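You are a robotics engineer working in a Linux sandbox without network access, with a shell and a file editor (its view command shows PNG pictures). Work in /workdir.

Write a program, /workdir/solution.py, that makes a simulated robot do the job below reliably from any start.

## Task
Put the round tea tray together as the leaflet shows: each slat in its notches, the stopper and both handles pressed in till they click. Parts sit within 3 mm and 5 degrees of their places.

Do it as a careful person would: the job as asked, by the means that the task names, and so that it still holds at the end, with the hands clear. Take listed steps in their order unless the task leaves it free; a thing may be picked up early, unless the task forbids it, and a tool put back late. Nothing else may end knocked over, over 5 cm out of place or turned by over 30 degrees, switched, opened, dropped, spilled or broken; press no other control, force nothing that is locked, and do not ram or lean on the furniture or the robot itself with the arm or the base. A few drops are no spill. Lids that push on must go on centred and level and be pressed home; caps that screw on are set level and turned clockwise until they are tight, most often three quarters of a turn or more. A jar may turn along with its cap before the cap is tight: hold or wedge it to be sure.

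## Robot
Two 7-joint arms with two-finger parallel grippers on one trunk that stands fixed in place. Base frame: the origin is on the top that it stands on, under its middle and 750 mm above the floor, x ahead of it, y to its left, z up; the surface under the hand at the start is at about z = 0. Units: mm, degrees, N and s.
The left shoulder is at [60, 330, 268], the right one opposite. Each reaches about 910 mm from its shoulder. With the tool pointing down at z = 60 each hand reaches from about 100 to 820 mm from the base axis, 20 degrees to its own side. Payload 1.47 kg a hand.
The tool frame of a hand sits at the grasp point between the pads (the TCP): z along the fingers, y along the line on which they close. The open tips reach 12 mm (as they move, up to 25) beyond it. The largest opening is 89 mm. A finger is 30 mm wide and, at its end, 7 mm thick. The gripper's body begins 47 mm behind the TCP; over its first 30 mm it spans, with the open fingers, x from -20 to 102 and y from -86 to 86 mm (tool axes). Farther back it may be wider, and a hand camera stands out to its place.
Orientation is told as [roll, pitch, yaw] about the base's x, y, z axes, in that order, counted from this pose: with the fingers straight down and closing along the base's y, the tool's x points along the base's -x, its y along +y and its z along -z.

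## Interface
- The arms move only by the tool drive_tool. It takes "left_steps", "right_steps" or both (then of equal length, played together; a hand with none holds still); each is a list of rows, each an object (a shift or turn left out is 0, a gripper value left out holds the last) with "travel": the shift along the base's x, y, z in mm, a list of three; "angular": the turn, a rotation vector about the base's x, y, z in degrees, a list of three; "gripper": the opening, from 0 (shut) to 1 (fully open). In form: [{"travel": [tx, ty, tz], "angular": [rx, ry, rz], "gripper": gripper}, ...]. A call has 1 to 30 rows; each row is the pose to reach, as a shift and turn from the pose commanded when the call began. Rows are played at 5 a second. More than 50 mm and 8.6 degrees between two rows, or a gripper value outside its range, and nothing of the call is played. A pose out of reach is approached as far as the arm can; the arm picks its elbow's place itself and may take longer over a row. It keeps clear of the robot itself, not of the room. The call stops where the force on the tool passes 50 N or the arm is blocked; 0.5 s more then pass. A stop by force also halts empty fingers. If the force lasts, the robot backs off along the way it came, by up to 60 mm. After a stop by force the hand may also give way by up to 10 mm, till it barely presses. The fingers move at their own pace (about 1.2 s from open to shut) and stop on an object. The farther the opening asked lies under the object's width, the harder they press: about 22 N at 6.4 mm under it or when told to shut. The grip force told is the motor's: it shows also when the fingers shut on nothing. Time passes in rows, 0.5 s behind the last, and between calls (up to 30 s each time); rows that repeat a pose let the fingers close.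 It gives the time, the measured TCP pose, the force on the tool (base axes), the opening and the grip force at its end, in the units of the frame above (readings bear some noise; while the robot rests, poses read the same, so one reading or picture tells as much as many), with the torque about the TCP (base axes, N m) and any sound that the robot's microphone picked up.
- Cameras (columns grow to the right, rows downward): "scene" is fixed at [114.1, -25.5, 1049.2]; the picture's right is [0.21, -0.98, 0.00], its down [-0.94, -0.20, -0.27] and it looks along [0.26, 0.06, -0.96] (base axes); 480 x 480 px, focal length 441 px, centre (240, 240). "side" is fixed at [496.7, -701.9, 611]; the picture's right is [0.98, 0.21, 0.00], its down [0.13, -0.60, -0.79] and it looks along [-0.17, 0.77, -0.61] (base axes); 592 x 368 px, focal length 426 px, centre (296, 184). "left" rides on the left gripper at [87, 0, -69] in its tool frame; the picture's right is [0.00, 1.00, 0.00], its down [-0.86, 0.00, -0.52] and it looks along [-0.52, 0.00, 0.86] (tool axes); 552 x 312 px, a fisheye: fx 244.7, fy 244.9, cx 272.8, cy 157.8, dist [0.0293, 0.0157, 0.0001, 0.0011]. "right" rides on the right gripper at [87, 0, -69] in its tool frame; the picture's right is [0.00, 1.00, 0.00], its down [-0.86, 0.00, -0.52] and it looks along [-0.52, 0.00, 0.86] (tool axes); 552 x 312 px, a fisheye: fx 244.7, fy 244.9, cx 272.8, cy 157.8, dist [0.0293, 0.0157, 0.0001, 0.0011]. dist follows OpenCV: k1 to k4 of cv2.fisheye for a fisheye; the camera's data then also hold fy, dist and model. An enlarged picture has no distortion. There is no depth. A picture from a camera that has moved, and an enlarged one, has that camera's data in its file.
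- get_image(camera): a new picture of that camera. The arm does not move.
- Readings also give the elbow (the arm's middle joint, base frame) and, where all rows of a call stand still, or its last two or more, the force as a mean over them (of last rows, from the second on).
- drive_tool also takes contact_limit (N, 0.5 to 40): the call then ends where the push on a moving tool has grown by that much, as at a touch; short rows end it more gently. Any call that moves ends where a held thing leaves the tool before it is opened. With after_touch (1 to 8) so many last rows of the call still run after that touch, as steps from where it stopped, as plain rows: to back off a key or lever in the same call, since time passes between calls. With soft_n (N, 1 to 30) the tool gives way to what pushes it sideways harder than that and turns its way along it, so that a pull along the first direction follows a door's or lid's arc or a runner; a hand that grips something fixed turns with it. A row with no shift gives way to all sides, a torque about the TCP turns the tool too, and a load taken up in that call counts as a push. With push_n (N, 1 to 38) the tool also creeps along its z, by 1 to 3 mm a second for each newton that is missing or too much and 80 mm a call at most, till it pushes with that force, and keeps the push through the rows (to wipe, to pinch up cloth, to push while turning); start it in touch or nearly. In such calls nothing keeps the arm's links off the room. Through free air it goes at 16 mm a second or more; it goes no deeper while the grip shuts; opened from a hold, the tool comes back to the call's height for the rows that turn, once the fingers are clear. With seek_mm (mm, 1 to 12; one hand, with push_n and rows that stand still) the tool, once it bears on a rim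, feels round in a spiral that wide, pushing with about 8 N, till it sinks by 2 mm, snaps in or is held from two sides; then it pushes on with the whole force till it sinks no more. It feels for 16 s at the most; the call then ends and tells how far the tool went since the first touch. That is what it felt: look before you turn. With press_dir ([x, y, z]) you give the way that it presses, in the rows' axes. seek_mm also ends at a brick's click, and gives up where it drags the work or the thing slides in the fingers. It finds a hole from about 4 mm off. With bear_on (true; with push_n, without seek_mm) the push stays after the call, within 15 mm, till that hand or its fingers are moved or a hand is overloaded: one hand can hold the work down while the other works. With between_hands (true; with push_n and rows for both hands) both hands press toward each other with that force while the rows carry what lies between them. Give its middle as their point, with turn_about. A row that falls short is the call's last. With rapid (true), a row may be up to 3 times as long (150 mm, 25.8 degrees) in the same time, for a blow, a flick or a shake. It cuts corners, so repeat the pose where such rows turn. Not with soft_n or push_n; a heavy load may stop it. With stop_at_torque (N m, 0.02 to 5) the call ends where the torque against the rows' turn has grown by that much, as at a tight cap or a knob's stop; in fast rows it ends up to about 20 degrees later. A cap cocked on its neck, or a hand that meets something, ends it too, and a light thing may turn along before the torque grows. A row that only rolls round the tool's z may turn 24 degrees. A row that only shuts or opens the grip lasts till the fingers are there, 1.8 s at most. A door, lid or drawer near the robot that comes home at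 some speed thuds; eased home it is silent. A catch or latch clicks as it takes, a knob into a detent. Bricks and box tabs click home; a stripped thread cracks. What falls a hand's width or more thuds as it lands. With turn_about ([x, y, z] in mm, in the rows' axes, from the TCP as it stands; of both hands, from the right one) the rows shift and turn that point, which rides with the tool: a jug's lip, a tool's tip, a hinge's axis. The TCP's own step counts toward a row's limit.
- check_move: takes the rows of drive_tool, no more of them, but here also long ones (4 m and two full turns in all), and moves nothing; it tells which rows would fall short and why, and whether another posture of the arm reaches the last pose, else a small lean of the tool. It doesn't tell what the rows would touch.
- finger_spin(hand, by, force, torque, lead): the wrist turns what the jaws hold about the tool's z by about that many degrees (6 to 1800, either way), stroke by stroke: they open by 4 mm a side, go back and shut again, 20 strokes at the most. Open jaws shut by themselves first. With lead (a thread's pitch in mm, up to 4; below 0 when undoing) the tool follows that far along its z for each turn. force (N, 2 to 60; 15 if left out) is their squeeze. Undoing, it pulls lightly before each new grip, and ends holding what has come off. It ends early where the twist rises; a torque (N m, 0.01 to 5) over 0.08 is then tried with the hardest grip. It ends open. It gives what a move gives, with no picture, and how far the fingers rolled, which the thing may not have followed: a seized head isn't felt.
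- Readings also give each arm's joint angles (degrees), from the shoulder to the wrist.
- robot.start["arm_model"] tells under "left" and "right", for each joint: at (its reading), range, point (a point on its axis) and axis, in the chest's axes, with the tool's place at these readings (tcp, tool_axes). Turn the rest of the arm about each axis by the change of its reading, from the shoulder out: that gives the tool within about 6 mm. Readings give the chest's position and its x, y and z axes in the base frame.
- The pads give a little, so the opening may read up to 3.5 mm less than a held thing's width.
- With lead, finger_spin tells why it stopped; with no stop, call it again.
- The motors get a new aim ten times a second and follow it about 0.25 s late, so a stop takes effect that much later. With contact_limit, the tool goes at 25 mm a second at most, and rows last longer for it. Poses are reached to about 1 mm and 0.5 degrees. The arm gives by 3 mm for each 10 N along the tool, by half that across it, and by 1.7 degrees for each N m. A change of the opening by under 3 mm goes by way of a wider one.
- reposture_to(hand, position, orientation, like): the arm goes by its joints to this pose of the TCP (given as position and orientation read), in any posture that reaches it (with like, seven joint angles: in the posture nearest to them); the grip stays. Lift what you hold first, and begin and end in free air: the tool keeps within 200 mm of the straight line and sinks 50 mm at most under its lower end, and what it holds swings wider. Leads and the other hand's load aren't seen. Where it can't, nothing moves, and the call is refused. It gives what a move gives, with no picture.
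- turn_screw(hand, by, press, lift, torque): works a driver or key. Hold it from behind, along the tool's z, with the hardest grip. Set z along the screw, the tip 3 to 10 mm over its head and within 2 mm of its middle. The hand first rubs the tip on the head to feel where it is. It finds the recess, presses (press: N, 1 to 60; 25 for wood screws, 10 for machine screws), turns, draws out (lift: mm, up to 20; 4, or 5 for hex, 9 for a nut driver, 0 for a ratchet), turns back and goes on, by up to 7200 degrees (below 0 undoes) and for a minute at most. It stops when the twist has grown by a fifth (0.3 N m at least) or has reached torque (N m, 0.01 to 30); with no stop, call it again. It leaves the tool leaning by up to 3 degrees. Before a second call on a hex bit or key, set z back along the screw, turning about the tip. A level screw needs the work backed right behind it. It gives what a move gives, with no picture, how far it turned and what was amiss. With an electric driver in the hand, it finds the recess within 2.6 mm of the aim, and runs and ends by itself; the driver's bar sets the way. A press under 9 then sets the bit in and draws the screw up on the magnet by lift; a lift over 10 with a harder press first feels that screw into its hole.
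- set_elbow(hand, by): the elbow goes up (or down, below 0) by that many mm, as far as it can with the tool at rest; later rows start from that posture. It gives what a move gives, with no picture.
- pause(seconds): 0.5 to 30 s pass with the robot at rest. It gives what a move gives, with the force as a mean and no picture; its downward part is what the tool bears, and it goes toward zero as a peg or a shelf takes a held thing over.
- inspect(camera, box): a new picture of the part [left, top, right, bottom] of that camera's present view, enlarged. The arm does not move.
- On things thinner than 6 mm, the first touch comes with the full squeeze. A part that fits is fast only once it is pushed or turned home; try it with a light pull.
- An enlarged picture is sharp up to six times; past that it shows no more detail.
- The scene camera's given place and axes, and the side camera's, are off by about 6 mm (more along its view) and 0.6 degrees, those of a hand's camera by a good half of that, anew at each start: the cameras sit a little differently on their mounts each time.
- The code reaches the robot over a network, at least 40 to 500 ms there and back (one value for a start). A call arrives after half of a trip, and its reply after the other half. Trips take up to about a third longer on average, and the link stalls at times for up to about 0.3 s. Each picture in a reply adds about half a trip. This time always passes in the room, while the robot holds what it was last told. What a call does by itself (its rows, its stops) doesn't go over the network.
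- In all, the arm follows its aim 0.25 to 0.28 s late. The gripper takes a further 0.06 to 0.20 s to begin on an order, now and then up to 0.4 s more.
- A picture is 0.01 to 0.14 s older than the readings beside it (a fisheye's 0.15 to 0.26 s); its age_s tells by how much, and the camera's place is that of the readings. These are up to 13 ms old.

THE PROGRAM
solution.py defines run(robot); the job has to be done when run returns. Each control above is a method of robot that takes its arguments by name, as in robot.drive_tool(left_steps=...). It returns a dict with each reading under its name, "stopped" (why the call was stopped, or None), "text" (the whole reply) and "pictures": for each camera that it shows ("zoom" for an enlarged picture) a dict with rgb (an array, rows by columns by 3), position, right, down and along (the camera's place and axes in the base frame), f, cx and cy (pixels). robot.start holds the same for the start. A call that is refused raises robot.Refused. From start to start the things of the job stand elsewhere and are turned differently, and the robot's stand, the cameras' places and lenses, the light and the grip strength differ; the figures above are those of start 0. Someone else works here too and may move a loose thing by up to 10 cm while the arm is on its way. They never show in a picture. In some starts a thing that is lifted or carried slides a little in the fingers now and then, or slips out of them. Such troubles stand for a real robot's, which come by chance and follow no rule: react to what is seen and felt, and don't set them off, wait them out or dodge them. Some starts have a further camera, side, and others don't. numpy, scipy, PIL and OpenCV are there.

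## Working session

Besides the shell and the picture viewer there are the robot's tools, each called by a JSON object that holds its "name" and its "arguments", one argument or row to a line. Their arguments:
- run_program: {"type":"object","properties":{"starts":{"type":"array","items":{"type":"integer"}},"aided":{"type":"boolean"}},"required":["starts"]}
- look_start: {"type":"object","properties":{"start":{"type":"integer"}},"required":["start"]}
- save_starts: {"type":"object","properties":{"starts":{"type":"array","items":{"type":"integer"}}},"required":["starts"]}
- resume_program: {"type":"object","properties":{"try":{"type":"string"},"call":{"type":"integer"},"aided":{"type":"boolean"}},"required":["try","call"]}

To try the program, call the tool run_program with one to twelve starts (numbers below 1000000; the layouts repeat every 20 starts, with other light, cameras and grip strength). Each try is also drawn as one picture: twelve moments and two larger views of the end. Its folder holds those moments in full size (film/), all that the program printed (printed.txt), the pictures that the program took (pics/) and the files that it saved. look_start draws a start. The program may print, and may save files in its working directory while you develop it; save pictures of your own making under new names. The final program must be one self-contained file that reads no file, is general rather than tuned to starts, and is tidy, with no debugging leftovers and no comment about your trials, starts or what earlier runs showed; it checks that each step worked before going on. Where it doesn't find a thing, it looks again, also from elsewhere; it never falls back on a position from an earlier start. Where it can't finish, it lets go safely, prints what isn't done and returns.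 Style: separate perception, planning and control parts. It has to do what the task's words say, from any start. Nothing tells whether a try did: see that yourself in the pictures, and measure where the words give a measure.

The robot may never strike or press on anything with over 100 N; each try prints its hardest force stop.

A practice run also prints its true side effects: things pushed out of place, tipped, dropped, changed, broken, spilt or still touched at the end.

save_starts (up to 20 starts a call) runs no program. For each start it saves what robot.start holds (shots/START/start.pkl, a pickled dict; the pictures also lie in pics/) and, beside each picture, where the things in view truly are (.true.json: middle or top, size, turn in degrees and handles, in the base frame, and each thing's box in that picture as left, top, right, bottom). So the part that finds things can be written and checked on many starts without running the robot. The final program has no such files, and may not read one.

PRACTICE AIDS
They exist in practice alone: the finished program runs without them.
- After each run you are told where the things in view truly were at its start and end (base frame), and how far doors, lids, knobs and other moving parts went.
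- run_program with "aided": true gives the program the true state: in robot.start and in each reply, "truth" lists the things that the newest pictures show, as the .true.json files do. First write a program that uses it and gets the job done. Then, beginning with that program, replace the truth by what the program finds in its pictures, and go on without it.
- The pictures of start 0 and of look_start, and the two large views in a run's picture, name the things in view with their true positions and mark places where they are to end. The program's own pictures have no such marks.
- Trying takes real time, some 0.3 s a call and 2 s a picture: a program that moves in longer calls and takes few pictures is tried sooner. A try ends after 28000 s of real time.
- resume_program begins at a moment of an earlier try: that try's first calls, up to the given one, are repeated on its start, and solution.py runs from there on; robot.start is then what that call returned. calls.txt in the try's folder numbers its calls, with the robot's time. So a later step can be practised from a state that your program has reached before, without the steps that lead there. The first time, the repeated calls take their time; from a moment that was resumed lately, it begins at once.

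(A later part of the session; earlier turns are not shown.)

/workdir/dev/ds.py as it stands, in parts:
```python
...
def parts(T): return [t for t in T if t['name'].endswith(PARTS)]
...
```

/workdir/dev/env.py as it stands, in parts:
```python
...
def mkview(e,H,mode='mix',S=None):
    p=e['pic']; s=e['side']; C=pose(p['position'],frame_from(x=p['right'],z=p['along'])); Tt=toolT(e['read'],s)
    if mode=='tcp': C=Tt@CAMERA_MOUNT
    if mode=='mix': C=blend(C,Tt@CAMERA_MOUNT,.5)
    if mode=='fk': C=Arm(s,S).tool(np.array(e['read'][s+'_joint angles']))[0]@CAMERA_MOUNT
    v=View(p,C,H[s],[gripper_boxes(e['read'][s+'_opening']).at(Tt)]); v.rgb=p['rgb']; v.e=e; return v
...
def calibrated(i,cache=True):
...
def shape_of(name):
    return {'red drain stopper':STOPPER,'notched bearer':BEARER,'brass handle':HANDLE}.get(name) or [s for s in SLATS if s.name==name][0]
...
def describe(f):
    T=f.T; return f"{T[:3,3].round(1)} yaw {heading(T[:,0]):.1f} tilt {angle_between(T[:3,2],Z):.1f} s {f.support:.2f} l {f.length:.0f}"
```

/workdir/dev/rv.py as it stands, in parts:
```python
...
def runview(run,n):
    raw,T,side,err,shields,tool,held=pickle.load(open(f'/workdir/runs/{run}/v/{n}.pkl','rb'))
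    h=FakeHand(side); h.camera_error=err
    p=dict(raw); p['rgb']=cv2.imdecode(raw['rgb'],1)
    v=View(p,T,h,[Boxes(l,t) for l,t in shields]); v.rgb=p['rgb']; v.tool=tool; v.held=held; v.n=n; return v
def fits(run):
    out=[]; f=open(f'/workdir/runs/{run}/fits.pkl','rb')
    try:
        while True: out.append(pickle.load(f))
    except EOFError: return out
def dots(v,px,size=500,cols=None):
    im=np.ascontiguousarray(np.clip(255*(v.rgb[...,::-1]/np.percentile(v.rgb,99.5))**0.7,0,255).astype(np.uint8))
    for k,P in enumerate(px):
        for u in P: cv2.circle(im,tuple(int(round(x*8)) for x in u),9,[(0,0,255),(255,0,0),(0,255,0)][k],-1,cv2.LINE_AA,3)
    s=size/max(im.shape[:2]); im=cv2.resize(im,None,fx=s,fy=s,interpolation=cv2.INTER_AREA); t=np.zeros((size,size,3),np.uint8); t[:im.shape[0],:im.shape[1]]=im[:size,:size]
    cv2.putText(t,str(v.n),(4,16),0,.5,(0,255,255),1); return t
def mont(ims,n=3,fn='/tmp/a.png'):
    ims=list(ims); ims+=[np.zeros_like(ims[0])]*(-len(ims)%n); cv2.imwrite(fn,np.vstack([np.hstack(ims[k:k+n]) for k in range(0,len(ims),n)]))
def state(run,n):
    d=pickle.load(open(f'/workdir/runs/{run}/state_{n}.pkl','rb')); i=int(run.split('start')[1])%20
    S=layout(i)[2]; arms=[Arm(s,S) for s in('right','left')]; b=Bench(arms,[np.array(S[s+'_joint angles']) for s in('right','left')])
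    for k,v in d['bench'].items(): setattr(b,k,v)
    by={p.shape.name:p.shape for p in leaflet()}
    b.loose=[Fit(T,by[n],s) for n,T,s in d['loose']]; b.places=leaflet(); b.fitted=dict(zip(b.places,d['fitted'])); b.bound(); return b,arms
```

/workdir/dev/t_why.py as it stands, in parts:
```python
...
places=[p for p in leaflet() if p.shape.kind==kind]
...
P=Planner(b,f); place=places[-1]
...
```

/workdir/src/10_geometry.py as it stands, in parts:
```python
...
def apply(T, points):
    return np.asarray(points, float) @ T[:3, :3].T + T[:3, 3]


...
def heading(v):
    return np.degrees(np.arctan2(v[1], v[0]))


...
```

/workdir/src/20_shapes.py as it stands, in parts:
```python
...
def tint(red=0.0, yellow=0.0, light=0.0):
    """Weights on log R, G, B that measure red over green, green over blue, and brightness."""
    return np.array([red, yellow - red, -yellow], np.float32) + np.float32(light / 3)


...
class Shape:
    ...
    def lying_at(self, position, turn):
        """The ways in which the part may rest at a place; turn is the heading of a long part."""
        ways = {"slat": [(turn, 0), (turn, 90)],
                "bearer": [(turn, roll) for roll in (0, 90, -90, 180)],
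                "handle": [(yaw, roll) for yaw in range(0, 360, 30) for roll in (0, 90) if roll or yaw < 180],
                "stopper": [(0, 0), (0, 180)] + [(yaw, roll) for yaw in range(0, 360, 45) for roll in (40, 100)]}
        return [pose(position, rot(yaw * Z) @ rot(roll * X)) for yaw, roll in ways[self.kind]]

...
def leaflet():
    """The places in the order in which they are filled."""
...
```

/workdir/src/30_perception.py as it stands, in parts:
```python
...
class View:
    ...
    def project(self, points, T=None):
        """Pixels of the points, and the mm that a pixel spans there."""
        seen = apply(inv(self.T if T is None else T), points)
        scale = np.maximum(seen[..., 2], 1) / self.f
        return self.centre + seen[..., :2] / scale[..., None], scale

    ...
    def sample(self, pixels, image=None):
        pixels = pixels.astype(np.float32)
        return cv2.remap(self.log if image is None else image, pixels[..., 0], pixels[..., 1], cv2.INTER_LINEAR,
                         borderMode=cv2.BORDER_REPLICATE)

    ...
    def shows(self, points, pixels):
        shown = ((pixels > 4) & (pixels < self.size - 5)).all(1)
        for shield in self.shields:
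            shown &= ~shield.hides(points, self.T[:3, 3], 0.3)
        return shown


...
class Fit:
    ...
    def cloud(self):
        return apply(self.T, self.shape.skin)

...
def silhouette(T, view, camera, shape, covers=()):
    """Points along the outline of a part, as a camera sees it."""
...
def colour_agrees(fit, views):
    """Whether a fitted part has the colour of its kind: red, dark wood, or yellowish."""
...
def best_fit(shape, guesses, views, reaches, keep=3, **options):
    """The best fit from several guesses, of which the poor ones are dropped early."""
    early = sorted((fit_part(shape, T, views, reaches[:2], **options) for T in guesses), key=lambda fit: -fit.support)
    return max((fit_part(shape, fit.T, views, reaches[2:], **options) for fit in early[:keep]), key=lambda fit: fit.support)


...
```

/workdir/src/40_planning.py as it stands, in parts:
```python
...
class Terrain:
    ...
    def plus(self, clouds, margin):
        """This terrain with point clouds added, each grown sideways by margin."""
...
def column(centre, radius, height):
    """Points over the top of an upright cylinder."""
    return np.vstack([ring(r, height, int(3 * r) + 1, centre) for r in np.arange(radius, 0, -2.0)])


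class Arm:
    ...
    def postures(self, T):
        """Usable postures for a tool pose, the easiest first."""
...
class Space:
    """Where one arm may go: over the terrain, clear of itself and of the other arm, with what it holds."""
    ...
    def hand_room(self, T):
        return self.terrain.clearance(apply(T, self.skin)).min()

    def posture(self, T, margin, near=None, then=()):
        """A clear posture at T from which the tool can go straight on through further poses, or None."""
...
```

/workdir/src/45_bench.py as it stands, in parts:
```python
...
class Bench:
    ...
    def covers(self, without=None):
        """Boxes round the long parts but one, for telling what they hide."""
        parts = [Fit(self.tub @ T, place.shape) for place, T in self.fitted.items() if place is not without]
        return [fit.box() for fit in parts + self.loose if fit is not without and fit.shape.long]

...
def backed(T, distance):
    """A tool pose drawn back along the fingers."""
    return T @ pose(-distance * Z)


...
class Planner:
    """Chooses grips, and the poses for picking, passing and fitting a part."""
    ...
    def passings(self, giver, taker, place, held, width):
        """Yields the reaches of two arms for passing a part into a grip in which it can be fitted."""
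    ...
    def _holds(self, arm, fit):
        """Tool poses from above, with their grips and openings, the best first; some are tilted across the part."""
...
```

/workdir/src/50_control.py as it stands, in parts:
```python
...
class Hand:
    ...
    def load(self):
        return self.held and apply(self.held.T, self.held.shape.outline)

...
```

View /tmp/a.png

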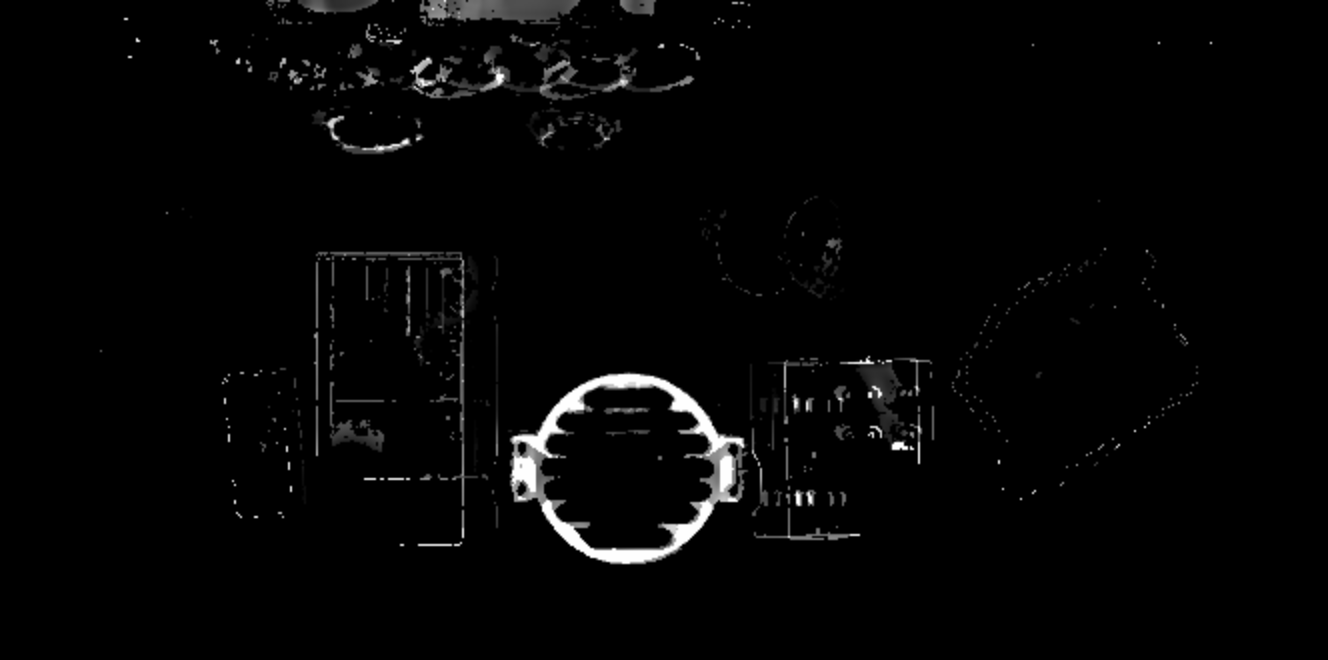

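```bash
cd /workdir/dev; python - <<'E'
from rv import *
b,arms=state('014_start212',122)
V=[runview('014_start212',n) for n in (125,127)]
r=[f for f in b.loose if f.shape is BEARER][0]; print(describe(r))
F=[]
for shape in (BEARER,SLATS[1]):
    g=[r.T]+shape.lying_at(r.T[:3,3],heading(r.T[:,0]))
    f=best_fit(shape,g,V,(9,5,3,2,2,2),keep=5,rise=8,covers=b.covers(r)); print(shape.name,describe(f),colour_agrees(f,V)); F.append(f)
    points=apply(f.T,f.shape.outline)
    for view in V:
        px=view.project(points)[0]; px=px[view.shows(points,px)]
        c=np.median(view.sample(px[None])[0],0); m=np.median(view.log[::8,::8],(0,1)); print('  ',c@tint(1,-.6),m@tint(1,-.6),(c-m/2)@tint(1,-.6),np.exp(c).round())
mont([dots(v,[silhouette(f.T,v,v.T,f.shape)[1] for f in F[:1]],600) for v in V],2)
E
```

```text
[ 246.5 -108.7   19.8] yaw 1.2 tilt 6.3 s 0.72 l 0
bearer [ 247.6 -109.1   20.1] yaw 1.2 tilt 0.5 s 0.71 l 712 False
   -0.1470418 -0.06649399 -0.1137948 [63. 46. 21.]
   0.012362838 -0.09759426 0.06115997 [64. 45. 25.]
long pale slat [ 247.  -107.9   19.2] yaw 1.5 tilt 5.2 s 0.41 l 561 True
   -0.1359464 -0.06649399 -0.10269952 [62. 45. 21.]
   -0.03981638 -0.09759426 0.008980572 [61. 49. 31.]
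```

View /tmp/a.png

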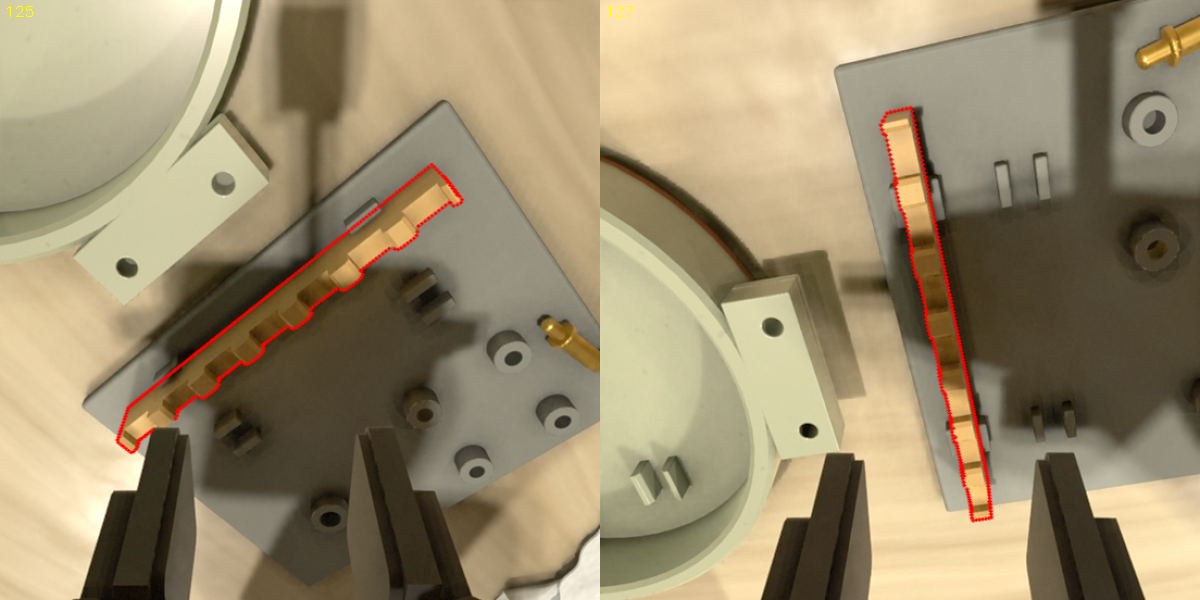

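```bash
cd /workdir/dev; cat > t_shade.py <<'E'
from rv import *
import glob
by={p.shape.name:p.shape for p in leaflet()}
def stats(fit,views):
    points=apply(fit.T,fit.shape.outline); A=[];B=[];C=[]
    for view in views:
        px=view.project(points)[0]; px=px[view.shows(points,px)]
        if len(px)>5:
            c=view.sample(px[None])[0]; m=np.median(view.log[::8,::8],(0,1))
            A+=[(np.median(c,0)-m/2)@tint(1,-.6)]*len(px)
            l=c@LIGHT; hi=c[l>=np.median(l)]
            B.append((np.median(hi,0)-m/2)@tint(1,-.6)); C.append((np.median(hi,0)-m/2)@tint(1,-.4))
    return np.median(A),np.mean(B),np.mean(C)
R={}
for d in sorted(glob.glob('/workdir/runs/01[14]_*')):
    run=d.split('/')[-1]
    for name,ns,sh,T in fits(run):
        if name=='measure_part':
            f=Fit(T,by[sh]); R.setdefault('dark' if 'dark' in sh else 'pale' if f.shape.long else sh,[]).append(stats(f,[runview(run,n) for n in ns]))
for i in range(20):
    L,T,S,H,tub=calibrated(i)
    for n,t in pickle.load(open(f'scene_{i}.pkl','rb')):
        f=Fit(t,shape_of(n)); tt=min(parts(T),key=lambda u:np.linalg.norm(t[:3,3]-u['centre']))
        V=[mkview(e,H) for e in L if e['tag']=='part' and e['truth']['centre']==tt['centre']][:2]
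        sh=f.shape.name
        if V: R.setdefault('dark' if 'dark' in sh else 'pale' if f.shape.long else sh,[]).append(stats(f,V))
for k,v in R.items():
    v=np.array(v); print(k,len(v))
    for c in v.T: print('   ',np.nanpercentile(c,[0,2,10,50,90,98,100]).round(3))
E
python t_shade.py
```

```text
stopper 53
    [0.69 0.71 0.75 0.87 0.97 1.04 1.1 ]
    [0.63 0.71 0.76 0.82 0.94 0.99 1.  ]
    [0.66 0.75 0.79 0.87 0.99 1.05 1.05]
pale 204
    [-0.2  -0.16 -0.12 -0.07 -0.02  0.01  0.04]
    [-0.18 -0.13 -0.1  -0.05 -0.02 -0.    0.01]
    [-0.06 -0.02  0.01  0.05  0.08  0.09  0.11]
dark 101
    [0.07 0.08 0.12 0.17 0.25 0.28 0.3 ]
    [0.02 0.04 0.09 0.14 0.19 0.23 0.25]
    [0.04 0.09 0.16 0.21 0.27 0.29 0.34]
handle 61
    [-0.35 -0.33 -0.31 -0.28 -0.22 -0.18 -0.09]
    [-0.29 -0.28 -0.27 -0.22 -0.15 -0.11 -0.07]
    [-0.1  -0.1  -0.09 -0.05 -0.01  0.02  0.02]
```

```bash
cd /workdir/dev; cat t_why.py | head -40; python - <<'E'
from rv import *
b,arms=state('014_start201',61); place=b.places[0]
F=[f for f in fits('014_start201') if f[0]=='measure_part']
for _,ns,sh,T in F[:3]:
    b.loose=[f for f in b.loose if f.shape is not STOPPER]; fit=Fit(T,STOPPER); b.loose.append(fit); P=Planner(b,fit)
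    print(describe(fit),'axis',T[:3,2].round(2),'low',fit.cloud[:,2].min().round(1))
    ground=P.ground.plus([column(fit.T[:2,3],60,max(fit.cloud[:,2].min()-1.5,0))],2)
    for arm in arms:
        for Tt,grip,opening in P._holds(arm,fit):
            if grip.width==19 and grip.cost==0 and opening>25:
                space,close=Space(arm,P.air,opening),Space(arm,ground,opening)
                hover=backed(Tt,max((LOW_THINGS+8-apply(Tt,space.skin)[:,2].min())/-Tt[2,2],45))
                qs=arm.postures(hover)
                print('  ',arm.shoulder[1].round(),Tt[:3,2].round(2),Tt[:3,0].round(1),'room %.1f'%close.hand_room(Tt),'air %.1f'%space.hand_room(hover),len(qs),space.posture(hover,4,then=[Tt]) is not None, any(P.passings(arm,arms[arm is arms[0]],place,inv(grip.T),grip.width)))
E
```

```text
from t_plan import *
import collections
i=int(sys.argv[1]); kind=sys.argv[2]
b,arms=scene(i)
places=[p for p in leaflet() if p.shape.kind==kind]
f=min((f for f in b.loose if f.shape.kind==kind),key=lambda f:min(np.linalg.norm((f.T[:3,3]-a.shoulder)[:2]) for a in arms))
print(f.T.round(2),b.tub[:3,3])
P=Planner(b,f); place=places[-1]
for arm,partner in (arms,arms[::-1]):
    ground=P.ground.plus([column(f.T[:2,3],60,max(f.cloud[:,2].min()-1.5,0))],2)
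    for grip in f.shape.grips:
      for roll in ((0,) if kind=='stopper' else (0,10,-10,18,-18)):
        pads=pose((tip_reach(grip.width)-2)*Z); T=f.T@grip.T@pads@spin(roll*X)@inv(pads)
        if T[2,2]>=-0.69: continue
        o=grip.width+9; sp,cl=Space(arm,P.air,o),Space(arm,ground,o)
        hover=backed(T,max((64-apply(T,sp.skin)[:,2].min())/-T[2,2],45))
        Q=arm.postures(hover); Q2=arm.postures(T)
        print(round(arm.shoulder[1]),grip.width,round(grip.cost,1),roll,'z',T[:3,2].round(2),'x',T[:3,0].round(1),'room %.1f'%cl.hand_room(T),'hover %.0f'%sp.hand_room(hover),len(Q),len(Q2),len(Q) and sp.clearances(Q).min(1).max().round(),len(Q2) and sp.clearances(Q2)[:,len(sp.skin):].min(1).max().round(),sp.posture(hover,4,then=[T]) is not None)
[ 167.1 -209.2    8.3] yaw -78.3 tilt 99.4 s 0.00 l 0 axis [-0.98 -0.07 -0.16] low -0.6
   -330.0 [ 0.15  0.18 -0.97] [1.  0.1 0.2] room -23.5 air -35.1 0 False True
   -330.0 [ 0.18 -0.34 -0.93] [1.  0.1 0.2] room -3.3 air 8.0 5 True True
   -330.0 [ 0.15  0.18 -0.97] [-1.  -0.1 -0.2] room -23.5 air -56.1 0 False True
   -330.0 [ 0.18 -0.34 -0.93] [-1.  -0.1 -0.2] room -3.3 air 8.0 5 True True
   -330.0 [ 0.08  0.65 -0.76] [1.  0.1 0.2] room -122.8 air -50.3 0 False True
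   -330.0 [ 0.08  0.65 -0.76] [-1.  -0.1 -0.2] room -143.9 air -71.3 0 False True
   330.0 [ 0.15  0.18 -0.97] [1.  0.1 0.2] room -23.5 air -35.1 5 False True
   330.0 [ 0.15  0.18 -0.97] [-1.  -0.1 -0.2] room -23.5 air -56.1 5 False True
   330.0 [ 0.18 -0.34 -0.93] [1.  0.1 0.2] room -3.3 air 8.0 1 True True
   330.0 [ 0.18 -0.34 -0.93] [-1.  -0.1 -0.2] room -3.3 air 8.0 1 True True
   330.0 [ 0.08  0.65 -0.76] [1.  0.1 0.2] room -122.8 air -50.3 0 False True
   330.0 [ 0.08  0.65 -0.76] [-1.  -0.1 -0.2] room -143.9 air -71.3 0 False True
[147.6  58.1   9.2] yaw 2.8 tilt 100.8 s 0.00 l 0 axis [ 0.08 -0.98 -0.19] low 0.3
   -330.0 [ 0.14  0.2  -0.97] [-0.1  1.   0.2] room -831.4 air -790.2 5 False True
   -330.0 [-0.37  0.15 -0.92] [-0.1  1.   0.2] room -2.6 air 8.0 5 True True
   -330.0 [ 0.14  0.2  -0.97] [ 0.1 -1.  -0.2] room -831.4 air -790.2 0 False True
   -330.0 [-0.37  0.15 -0.92] [ 0.1 -1.  -0.2] room -2.6 air 8.0 5 True True
   -330.0 [ 0.62  0.19 -0.76] [-0.1  1.   0.2] room -883.8 air -836.0 5 False True
   -330.0 [ 0.62  0.19 -0.76] [ 0.1 -1.  -0.2] room -883.8 air -836.0 5 False True
   330.0 [ 0.14  0.2  -0.97] [ 0.1 -1.  -0.2] room -831.4 air -790.2 5 False True
   330.0 [-0.37  0.15 -0.92] [ 0.1 -1.  -0.2] room -2.6 air 8.0 5 True True
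   330.0 [ 0.14  0.2  -0.97] [-0.1  1.   0.2] room -831.4 air -790.2 0 False True
   330.0 [-0.37  0.15 -0.92] [-0.1  1.   0.2] room -2.6 air 8.0 5 True True
   330.0 [ 0.62  0.19 -0.76] [ 0.1 -1.  -0.2] room -883.8 air -836.0 4 False True
   330.0 [ 0.62  0.19 -0.76] [-0.1  1.   0.2] room -883.8 air -836.0 4 False True
[124.9 -88.5   8.7] yaw -91.6 tilt 97.7 s 0.00 l 0 axis [-0.99 -0.   -0.13] low -0.2
   -330.0 [ 0.13 -0.22 -0.97] [1.  0.  0.1] room -792.2 air -746.5 5 False True
   -330.0 [ 0.13 -0.22 -0.97] [-1.  -0.  -0.1] room -828.0 air -763.5 5 False True
   -330.0 [ 0.13  0.3  -0.95] [1.  0.  0.1] room -2.1 air 8.0 0 False True
   -330.0 [ 0.13  0.3  -0.95] [-1.  -0.  -0.1] room -2.1 air 8.0 0 False True
   -330.0 [ 0.1  -0.68 -0.73] [1.  0.  0.1] room -834.8 air -751.1 5 False True
   -330.0 [ 0.1  -0.68 -0.73] [-1.  -0.  -0.1] room -853.7 air -780.8 5 False True
   330.0 [ 0.13 -0.22 -0.97] [1.  0.  0.1] room -792.2 air -746.5 5 False True
   330.0 [ 0.13 -0.22 -0.97] [-1.  -0.  -0.1] room -828.0 air -763.5 5 False True
   330.0 [ 0.13  0.3  -0.95] [1.  0.  0.1] room -2.1 air 8.0 5 True True
   330.0 [ 0.13  0.3  -0.95] [-1.  -0.  -0.1] room -2.1 air 8.0 5 True True
   330.0 [ 0.1  -0.68 -0.73] [1.  0.  0.1] room -834.8 air -751.1 0 False True
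   330.0 [ 0.1  -0.68 -0.73] [-1.  -0.  -0.1] room -853.7 air -780.8 0 False True
```

```bash
cd /workdir; ls; wc -l src/*; cat src/00_head* src/10_geometry* src/20_shapes*
```

```text
__pycache__
b.sh
build.sh
build_x.sh
dev
f.sh
lg.sh
mont.py
old
pics
runs
shots
solution.py
src
start0
truths.py
   19 src/00_head.py
  135 src/10_geometry.py
  208 src/20_shapes.py
  474 src/30_perception.py
  282 src/40_planning.py
  254 src/45_bench.py
  179 src/50_control.py
  449 src/60_job.py
 2000 total
"""Puts the round tea tray together in the leaflet's order.

The hand cameras survey the table, are calibrated on the tub and then measure
each part before it is gripped, in the fingers and after it is fitted. A part
that lies the wrong way up is passed from one hand to the other.

Sections: geometry, shapes, perception, planning, control, the job.
"""
import itertools
from contextlib import suppress
from dataclasses import dataclass
from functools import lru_cache, partial

import cv2
import numpy as np
from scipy import ndimage
from scipy.optimize import linear_sum_assignment
from scipy.spatial import ConvexHull, cKDTree
from scipy.spatial.transform import Rotation
# ======================================================================
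# Geometry: poses are 4 x 4 matrices, lengths mm, angles degrees
# ======================================================================

X, Y, Z = np.eye(3)
TOOL_DOWN = np.diag([-1.0, 1.0, -1.0])


def unit(v):
    v = np.asarray(v, float)
    return v / np.maximum(np.linalg.norm(v, axis=-1, keepdims=True), 1e-9)


def rot(vector):
    """Rotation matrix of a rotation vector in degrees."""
    return Rotation.from_rotvec(np.asarray(vector, float), degrees=True).as_matrix()


def rotvec(matrix):
    return Rotation.from_matrix(matrix).as_rotvec(degrees=True)


def pose(position=(0, 0, 0), rotation=None):
    T = np.eye(4)
    T[:3, 3] = position
    if rotation is not None:
        T[:3, :3] = rotation
    return T


def spin(vector):
    return pose(rotation=rot(vector))


def inv(T):
    return pose(-T[:3, :3].T @ T[:3, 3], T[:3, :3].T)


def apply(T, points):
    return np.asarray(points, float) @ T[:3, :3].T + T[:3, 3]


def shifted(T, shift):
    return pose(shift) @ T


def nudged(T, step):
    """T moved in its own frame by three shifts and a rotation vector."""
    return T @ pose(step[:3], rot(step[3:]))


def blend(A, B, share):
    """The pose that share of the straight way from A to B."""
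    turn = rotvec(B[:3, :3] @ A[:3, :3].T)
    return pose(A[:3, 3] + share * (B[:3, 3] - A[:3, 3]), rot(share * turn) @ A[:3, :3])


def gap(A, B):
    """Distance and angle between two poses."""
    return np.linalg.norm(A[:3, 3] - B[:3, 3]), np.linalg.norm(rotvec(A[:3, :3].T @ B[:3, :3]))


def angle_between(a, b):
    return np.degrees(np.arccos(np.clip(unit(a) @ unit(b), -1, 1)))


def heading(v):
    return np.degrees(np.arctan2(v[1], v[0]))


def roll_pitch_yaw(R):
    yaw = heading(R[:, 0])
    R = rot(-yaw * Z) @ R
    return [float(angle) for angle in (heading((R[1, 1], -R[1, 2])), heading((R[0, 0], -R[2, 0])), yaw)]


def frame_from(x=None, y=None, z=None):
    """Rotation with two given axes; z, or else x, is kept exactly."""
    if z is not None:
        z = unit(z)
        y = unit(np.cross(z, x if x is not None else np.cross(y, z)))
        return np.column_stack([np.cross(y, z), y, z])
    x = unit(x)
    z = unit(np.cross(x, y))
    return np.column_stack([x, np.cross(z, x), z])


def tool_rotation(yaw, pitch=0.0):
    """Fingers down, turned by yaw; a positive pitch points the hand camera more steeply down."""
    return rot(yaw * Z) @ rot(pitch * Y) @ TOOL_DOWN


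def ring(radius, z, count, centre=(0, 0)):
    t = np.linspace(0, 2 * np.pi, count, endpoint=False)
    return np.column_stack([centre[0] + radius * np.cos(t), centre[1] + radius * np.sin(t), np.full(count, float(z))])


class Boxes:
    """Boxes along the axes of one frame, each given as (x0, x1, y0, y1, z0, z1)."""

    def __init__(self, limits, T=None):
        self.limits = np.asarray(limits, float).reshape(-1, 3, 2)
        self.low, self.high = self.limits.min(2), self.limits.max(2)
        self.T = np.eye(4) if T is None else T

    def at(self, T):
        return Boxes(self.limits, T)

    def distance(self, points):
        """Signed distance of each point from the nearest box."""
        p = apply(inv(self.T), points)[:, None]
        out = np.maximum(self.low - p, p - self.high)
        return (np.linalg.norm(np.maximum(out, 0), axis=2) + np.minimum(out.max(2), 0)).min(1)

    def hides(self, points, eye, margin=0.0):
        """Which points a box covers as seen from eye."""
        back = inv(self.T)
        origin = apply(back, eye)
        ray = (apply(back, points) - origin)[:, None] + 1e-9
        a, b = (self.low - margin - origin) / ray, (self.high + margin - origin) / ray
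        enter, leave = np.minimum(a, b).max(2), np.maximum(a, b).min(2)
        return ((enter < leave) & (enter < 1) & (enter > 0)).any(1)

    def corners(self):
        pick = np.array(list(itertools.product((0, 1), repeat=3)), bool)
        return apply(self.T, np.where(pick[None], self.high[:, None], self.low[:, None]))

    def surface(self, step):
        """Points on the boxes' faces."""
        clouds = []
        for low, high in zip(self.low, self.high):
            lines = [np.linspace(a, b, int(np.ceil((b - a) / step)) + 1) for a, b in zip(low, high)]
            p = np.stack(np.meshgrid(*lines, indexing="ij"), -1).reshape(-1, 3)
            clouds.append(p[((p == low) | (p == high)).any(1)])
        return apply(self.T, np.vstack(clouds))
# ======================================================================
# Shapes: the gripper, the tub and the parts, with the ways to hold them
# ======================================================================

FULL_OPENING = 89.0
HALF_FINGER = 15.5
CAMERA_MOUNT = pose((86.7, 0, -69.2), frame_from(x=Y, z=(-0.5177, 0, 0.8556)))


def tip_reach(opening):
    """How far the finger tips stand beyond the TCP."""
    return np.sqrt(55.0 ** 2 - (opening / 2 - 9) ** 2) - 30.2


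def gripper_boxes(opening):
    """The gripper in its tool frame; the first four boxes are the fingers."""
    y, tip, x = opening / 2, tip_reach(opening), HALF_FINGER
    fingers = [(-x, x, s * y, s * (y + 7), tip - 40, tip) for s in (1, -1)]
    fingers += [(-9, 9, s * (y + 7), s * (y + 13.5), tip - 40, tip - 10.5) for s in (1, -1)]
    linkage = [(-x, x, s * max(y - 8, 0), s * (y + 19), tip - 56, tip - 38) for s in (1, -1)]
    linkage += [(-x, x, -52 - 0.38 * opening, 52 + 0.38 * opening, -85, tip - 54)]
    body = [(-22, 30, -52, 52, -80, -46), (-38, 38, -52, 52, -175, -78), (-57, -33, -16, 16, -119, -80),
            (70, 110, -14, 14, -98, -62), (30, 85, -14, 14, -125, -80), (-38, 38, -38, 38, -250, -175)]
    return Boxes(fingers + linkage + body)


@lru_cache(maxsize=64)
def gripper_skin(opening):
    """Points on the gripper, dense on the fingers."""
    limits = gripper_boxes(opening).limits
    return np.vstack([Boxes(limits[:4]).surface(4), Boxes(limits[4:7]).surface(12), Boxes(limits[7:]).surface(22)])


def tint(red=0.0, yellow=0.0, light=0.0):
    """Weights on log R, G, B that measure red over green, green over blue, and brightness."""
    return np.array([red, yellow - red, -yellow], np.float32) + np.float32(light / 3)


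LIGHT = tint(light=1)
# A finish is the tint by which it stands out, and the range of its red against its yellow.
PALE, DARK = (tint(0.3, 0.8, 0.18), (-9, 0.055)), (tint(1, -0.2, 0.06), (0.035, 0.6))
BRASS, RED = (tint(0, 0.7, 0.12), (-9, 0.07)), (tint(0.6, -0.2, 0), (0.45, 9))


def block(x0, x1, y0, y1, z0, z1):
    return np.array(list(itertools.product((x0, x1), (y0, y1), (z0, z1))), float)


def turned(*profile, x=0.0):
    """Corners of an upright round piece with the given (radius, height) rings."""
    return np.vstack([ring(radius, z, 24, (x, 0)) for radius, z in profile])


@dataclass(eq=False)
class Grip:
    T: np.ndarray       # the tool in the part's frame
    width: float
    cost: float
    fits: bool          # the part can be fitted in this grip


def grips(point, approach, closing, width, cost=0.0, fits=False, leans=(0, 15, -15, 30, -30)):
    """Grips whose finger tips reach down to point, both ways round and leaning about the closing line."""
    found = []
    for sign, lean in itertools.product((1, -1), leans):
        upright = frame_from(y=sign * np.asarray(closing), z=approach)
        R = upright @ rot(lean * Y)
        low_corner = -np.sign(lean) * HALF_FINGER * R[:, 0]
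        aside = low_corner @ upright[:, 0] * (1 - 0.8 * min(abs(lean) / 30, 1))
        tips = np.asarray(point, float) - low_corner + aside * upright[:, 0]
        found.append(Grip(pose(tips - tip_reach(width) * R[:, 2], R), width, cost + (lean / 20) ** 2, fits))
    return found


class Shape:
    """A part as convex pieces about its middle: x along it, z up when it is fitted."""

    def __init__(self, name, finish, pieces, symmetries, holds):
        self.name, self.kind, self.pieces, self.symmetries = name, name.split()[-1], pieces, symmetries
        self.tint, self.shade = finish
        self.long = self.kind in ("slat", "bearer")
        self.corners = np.vstack(pieces)
        self.size = np.ptp(self.corners, axis=0)
        self.grips = sorted(holds, key=lambda grip: grip.cost)
        self.skin = np.vstack([self._skin(piece) for piece in pieces])
        self.outline = self.skin[np.unique(np.floor(self.skin / 5), axis=0, return_index=True)[1]]

    @staticmethod
    def _skin(piece):
        lines = [np.linspace(a, b, int((b - a) / 1.2) + 2) for a, b in zip(piece.min(0), piece.max(0))]
        grid = np.stack(np.meshgrid(*lines), -1).reshape(-1, 3)
        faces = ConvexHull(piece).equations
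        outside = (grid @ faces[:, :3].T + faces[:, 3]).max(1)
        return grid[(outside < 0.1) & (outside > -1.2)]

    def lying_at(self, position, turn):
        """The ways in which the part may rest at a place; turn is the heading of a long part."""
        ways = {"slat": [(turn, 0), (turn, 90)],
                "bearer": [(turn, roll) for roll in (0, 90, -90, 180)],
                "handle": [(yaw, roll) for yaw in range(0, 360, 30) for roll in (0, 90) if roll or yaw < 180],
                "stopper": [(0, 0), (0, 180)] + [(yaw, roll) for yaw in range(0, 360, 45) for roll in (40, 100)]}
        return [pose(position, rot(yaw * Z) @ rot(roll * X)) for yaw, roll in ways[self.kind]]

    def error(self, A, B):
        """Distance and angle between two poses of the part, allowing for its symmetry."""
        if self.kind == "stopper":
            return gap(A, B)[0], angle_between(A[:3, 2], B[:3, 2])
        return min((gap(A @ S, B) for S in self.symmetries), key=lambda pair: pair[1])


HALF_TURN = [pose(), spin(180 * Z)]
NOTCH_PITCH = 23.0


def slat(name, finish, length):
    profile = (5.8, -7), (6.5, -6.3), (6.5, 6.3), (5.8, 7)
    pieces = [np.vstack([turned(*profile, x=s * (length / 2 - 6.5)) for s in (1, -1)])]
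    holds = []
    for x, s in itertools.product((0, 15, -15, 35, -35, 50, -50), (1, -1)):
        if abs(x) < length / 2 - 5:
            holds += grips((x, 0, 0), -s * Z, Y, 13, (x / 20) ** 2, fits=True)
            holds += grips((x, -s, 0), -s * Y, Z, 14, abs(abs(x) - 40) / 8)
    return Shape(name, finish, pieces, HALF_TURN + [spin(180 * X), spin(180 * Y)], holds)


def bearer():
    pieces = [block(-79, 79, -4, 4, -12, 6)]
    for middle in NOTCH_PITCH * np.arange(-3.5, 4):
        a, b = np.clip([middle - 4.6, middle + 4.6], -79, 79)
        top = np.where(np.abs([a, b]) < 79, [a + 1.5, b - 1.5], [a, b])
        pieces.append(np.vstack([block(a, b, -4, 4, 5, 10.5), block(*top, -4, 4, 11, 12)]))
    holds = []
    for x in (0, 15, -15, 28, -28):
        holds += grips((x, 0, -2), -Z, Y, 8, (x / 20) ** 2, fits=True)
    for x, s in itertools.product((23, -23, 46, -46, 68, -68), (1, -1)):
        holds += grips((x, -2 * s, 0), -s * Y, Z, 24, abs(abs(x) - 46) / 15, leans=(0, 10, -10))
        holds += grips((x, 0, 2 * s), s * Z, Y, 8, abs(abs(x) - 46) / 15)
    return Shape("bearer", PALE, pieces, HALF_TURN, holds)


def handle():
    def section(s, angle):
        out = np.array([s * np.cos(np.radians(angle)), 0, np.sin(np.radians(angle))])
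        return np.array([s * 11, 0, 7.5]) + 10 * out + ring(4, 0, 16)[:, :2] @ np.array([out, Y])

    pieces = [np.vstack([section(1, 90), section(-1, 90)])]
    for s in (1, -1):
        pieces += [np.vstack([section(s, a), section(s, a + 22.5)]) for a in np.arange(0, 90, 22.5)]
        pieces += [turned((r, z0), (r, z1), x=21 * s) for r, z0, z1 in ((4, -12, 7.5), (5.5, -14.5, -11.5), (3, -21.5, -14))]
    holds = []
    for s in (1, -1):
        holds += grips((8 * s, 0, 0), -Z, Y, 8, fits=True, leans=(0, 15, -15, 30, -30, 40, -40))
        holds += grips((5 * s, 0, 0), -Z, Y, 8, 0.3, fits=True, leans=(0, 15, -15))
        holds += grips((0, -3 * s, 5), -s * Y, X, 50, leans=(0, 10, -10, 20, -20))
        holds += grips((0, -3 * s, 9), -s * Y, X, 50, 1, leans=(0, 10, -10))
        holds += grips((0, -3 * s, -14), -s * Y, X, 53, 2, leans=(0, 10, -10))
        holds += grips((0, -3 * s, 17.5), -s * Y, Z, 8, 3, leans=(22, -22, 30, -30, 40, -40))
    holds += grips((0, 0, -6), -Z, X, 50, 5, fits=True)
    return Shape("handle", BRASS, pieces, HALF_TURN, holds)


def stopper():
    pieces = [turned((5, -11), (5, -4)), turned((9.5, -5), (9.5, -2)), turned((7, -3), (7, 9.5), (5.8, 11))]
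    turns = [spin(angle * Z) for angle in range(0, 360, 30)]
    holds = grips((0, 0, -0.5), -Z, Y, 14, fits=True, leans=(0, 15, 22, 30, 37, 44))
    holds += grips((0, 0, 3.5), -Z, Y, 14, 1, fits=True, leans=(0, 20))
    holds += grips((0, 0, -1), Z, Y, 19, leans=(0, 20))
    holds += grips((0, 0, -6), Z, Y, 10, 1, leans=(0,))
    holds += grips((-5, 0, -15), -X, Y, 19, leans=(0,))
    holds += grips((-5.5, 0, -3.5), -X, Y, 19, 1, leans=(25, -25, 35, -35, 45, -45))
    holds = [Grip(S @ grip.T, grip.width, grip.cost, grip.fits) for grip in holds for S in turns]
    return Shape("stopper", RED, pieces, turns, holds)


STOPPER, BEARER, HANDLE = stopper(), bearer(), handle()
SLATS = [slat("longest dark slat", DARK, 168), slat("long pale slat", PALE, 161),
         slat("short dark slat", DARK, 138), slat("short pale slat", PALE, 84)]

# The tub's frame: x along the bearers, y from ear to ear, z up from the table.
TUB_RADIUS, TUB_HEIGHT, TUB_FLOOR = 95.0, 42.0, 10.0
BEARER_Y, HOLE_X, HOLE_Y = 26.3, 21.0, 106.1


@dataclass(eq=False)
class Place:
    """Where a part belongs in the tub's frame; it enters its seat depth mm above that."""
    shape: Shape
    T: np.ndarray
    depth: float
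    clicks: bool = False


def leaflet():
    """The places in the order in which they are filled."""
    places = [Place(STOPPER, pose((0, 0, TUB_FLOOR + 5)), 6, clicks=True)]
    places += [Place(BEARER, pose((0, s * BEARER_Y, TUB_FLOOR + 12)), 12) for s in (1, -1)]
    for notch in (0, 1, -1, 2, -2, 3, -3):
        places.append(Place(SLATS[abs(notch)], pose((notch * NOTCH_PITCH, 0, TUB_FLOOR + 25), rot(90 * Z)), 6))
    return places + [Place(HANDLE, pose((0, s * HOLE_Y, TUB_HEIGHT + 14.5)), 7, clicks=True) for s in (1, -1)]


@lru_cache(maxsize=1)
def tub_skin():
    """Points over the tub's floor, rim and ears."""
    x, y = np.mgrid[-96:96:0.7, -116:116:0.7].reshape(2, -1)
    radius = np.hypot(x, y)
    inside = (radius < TUB_RADIUS) | ((np.abs(x) < 32) & (np.abs(y) < 115.2))
    return np.column_stack([x, y, np.where(radius > 88, TUB_HEIGHT, TUB_FLOOR)])[inside]
```

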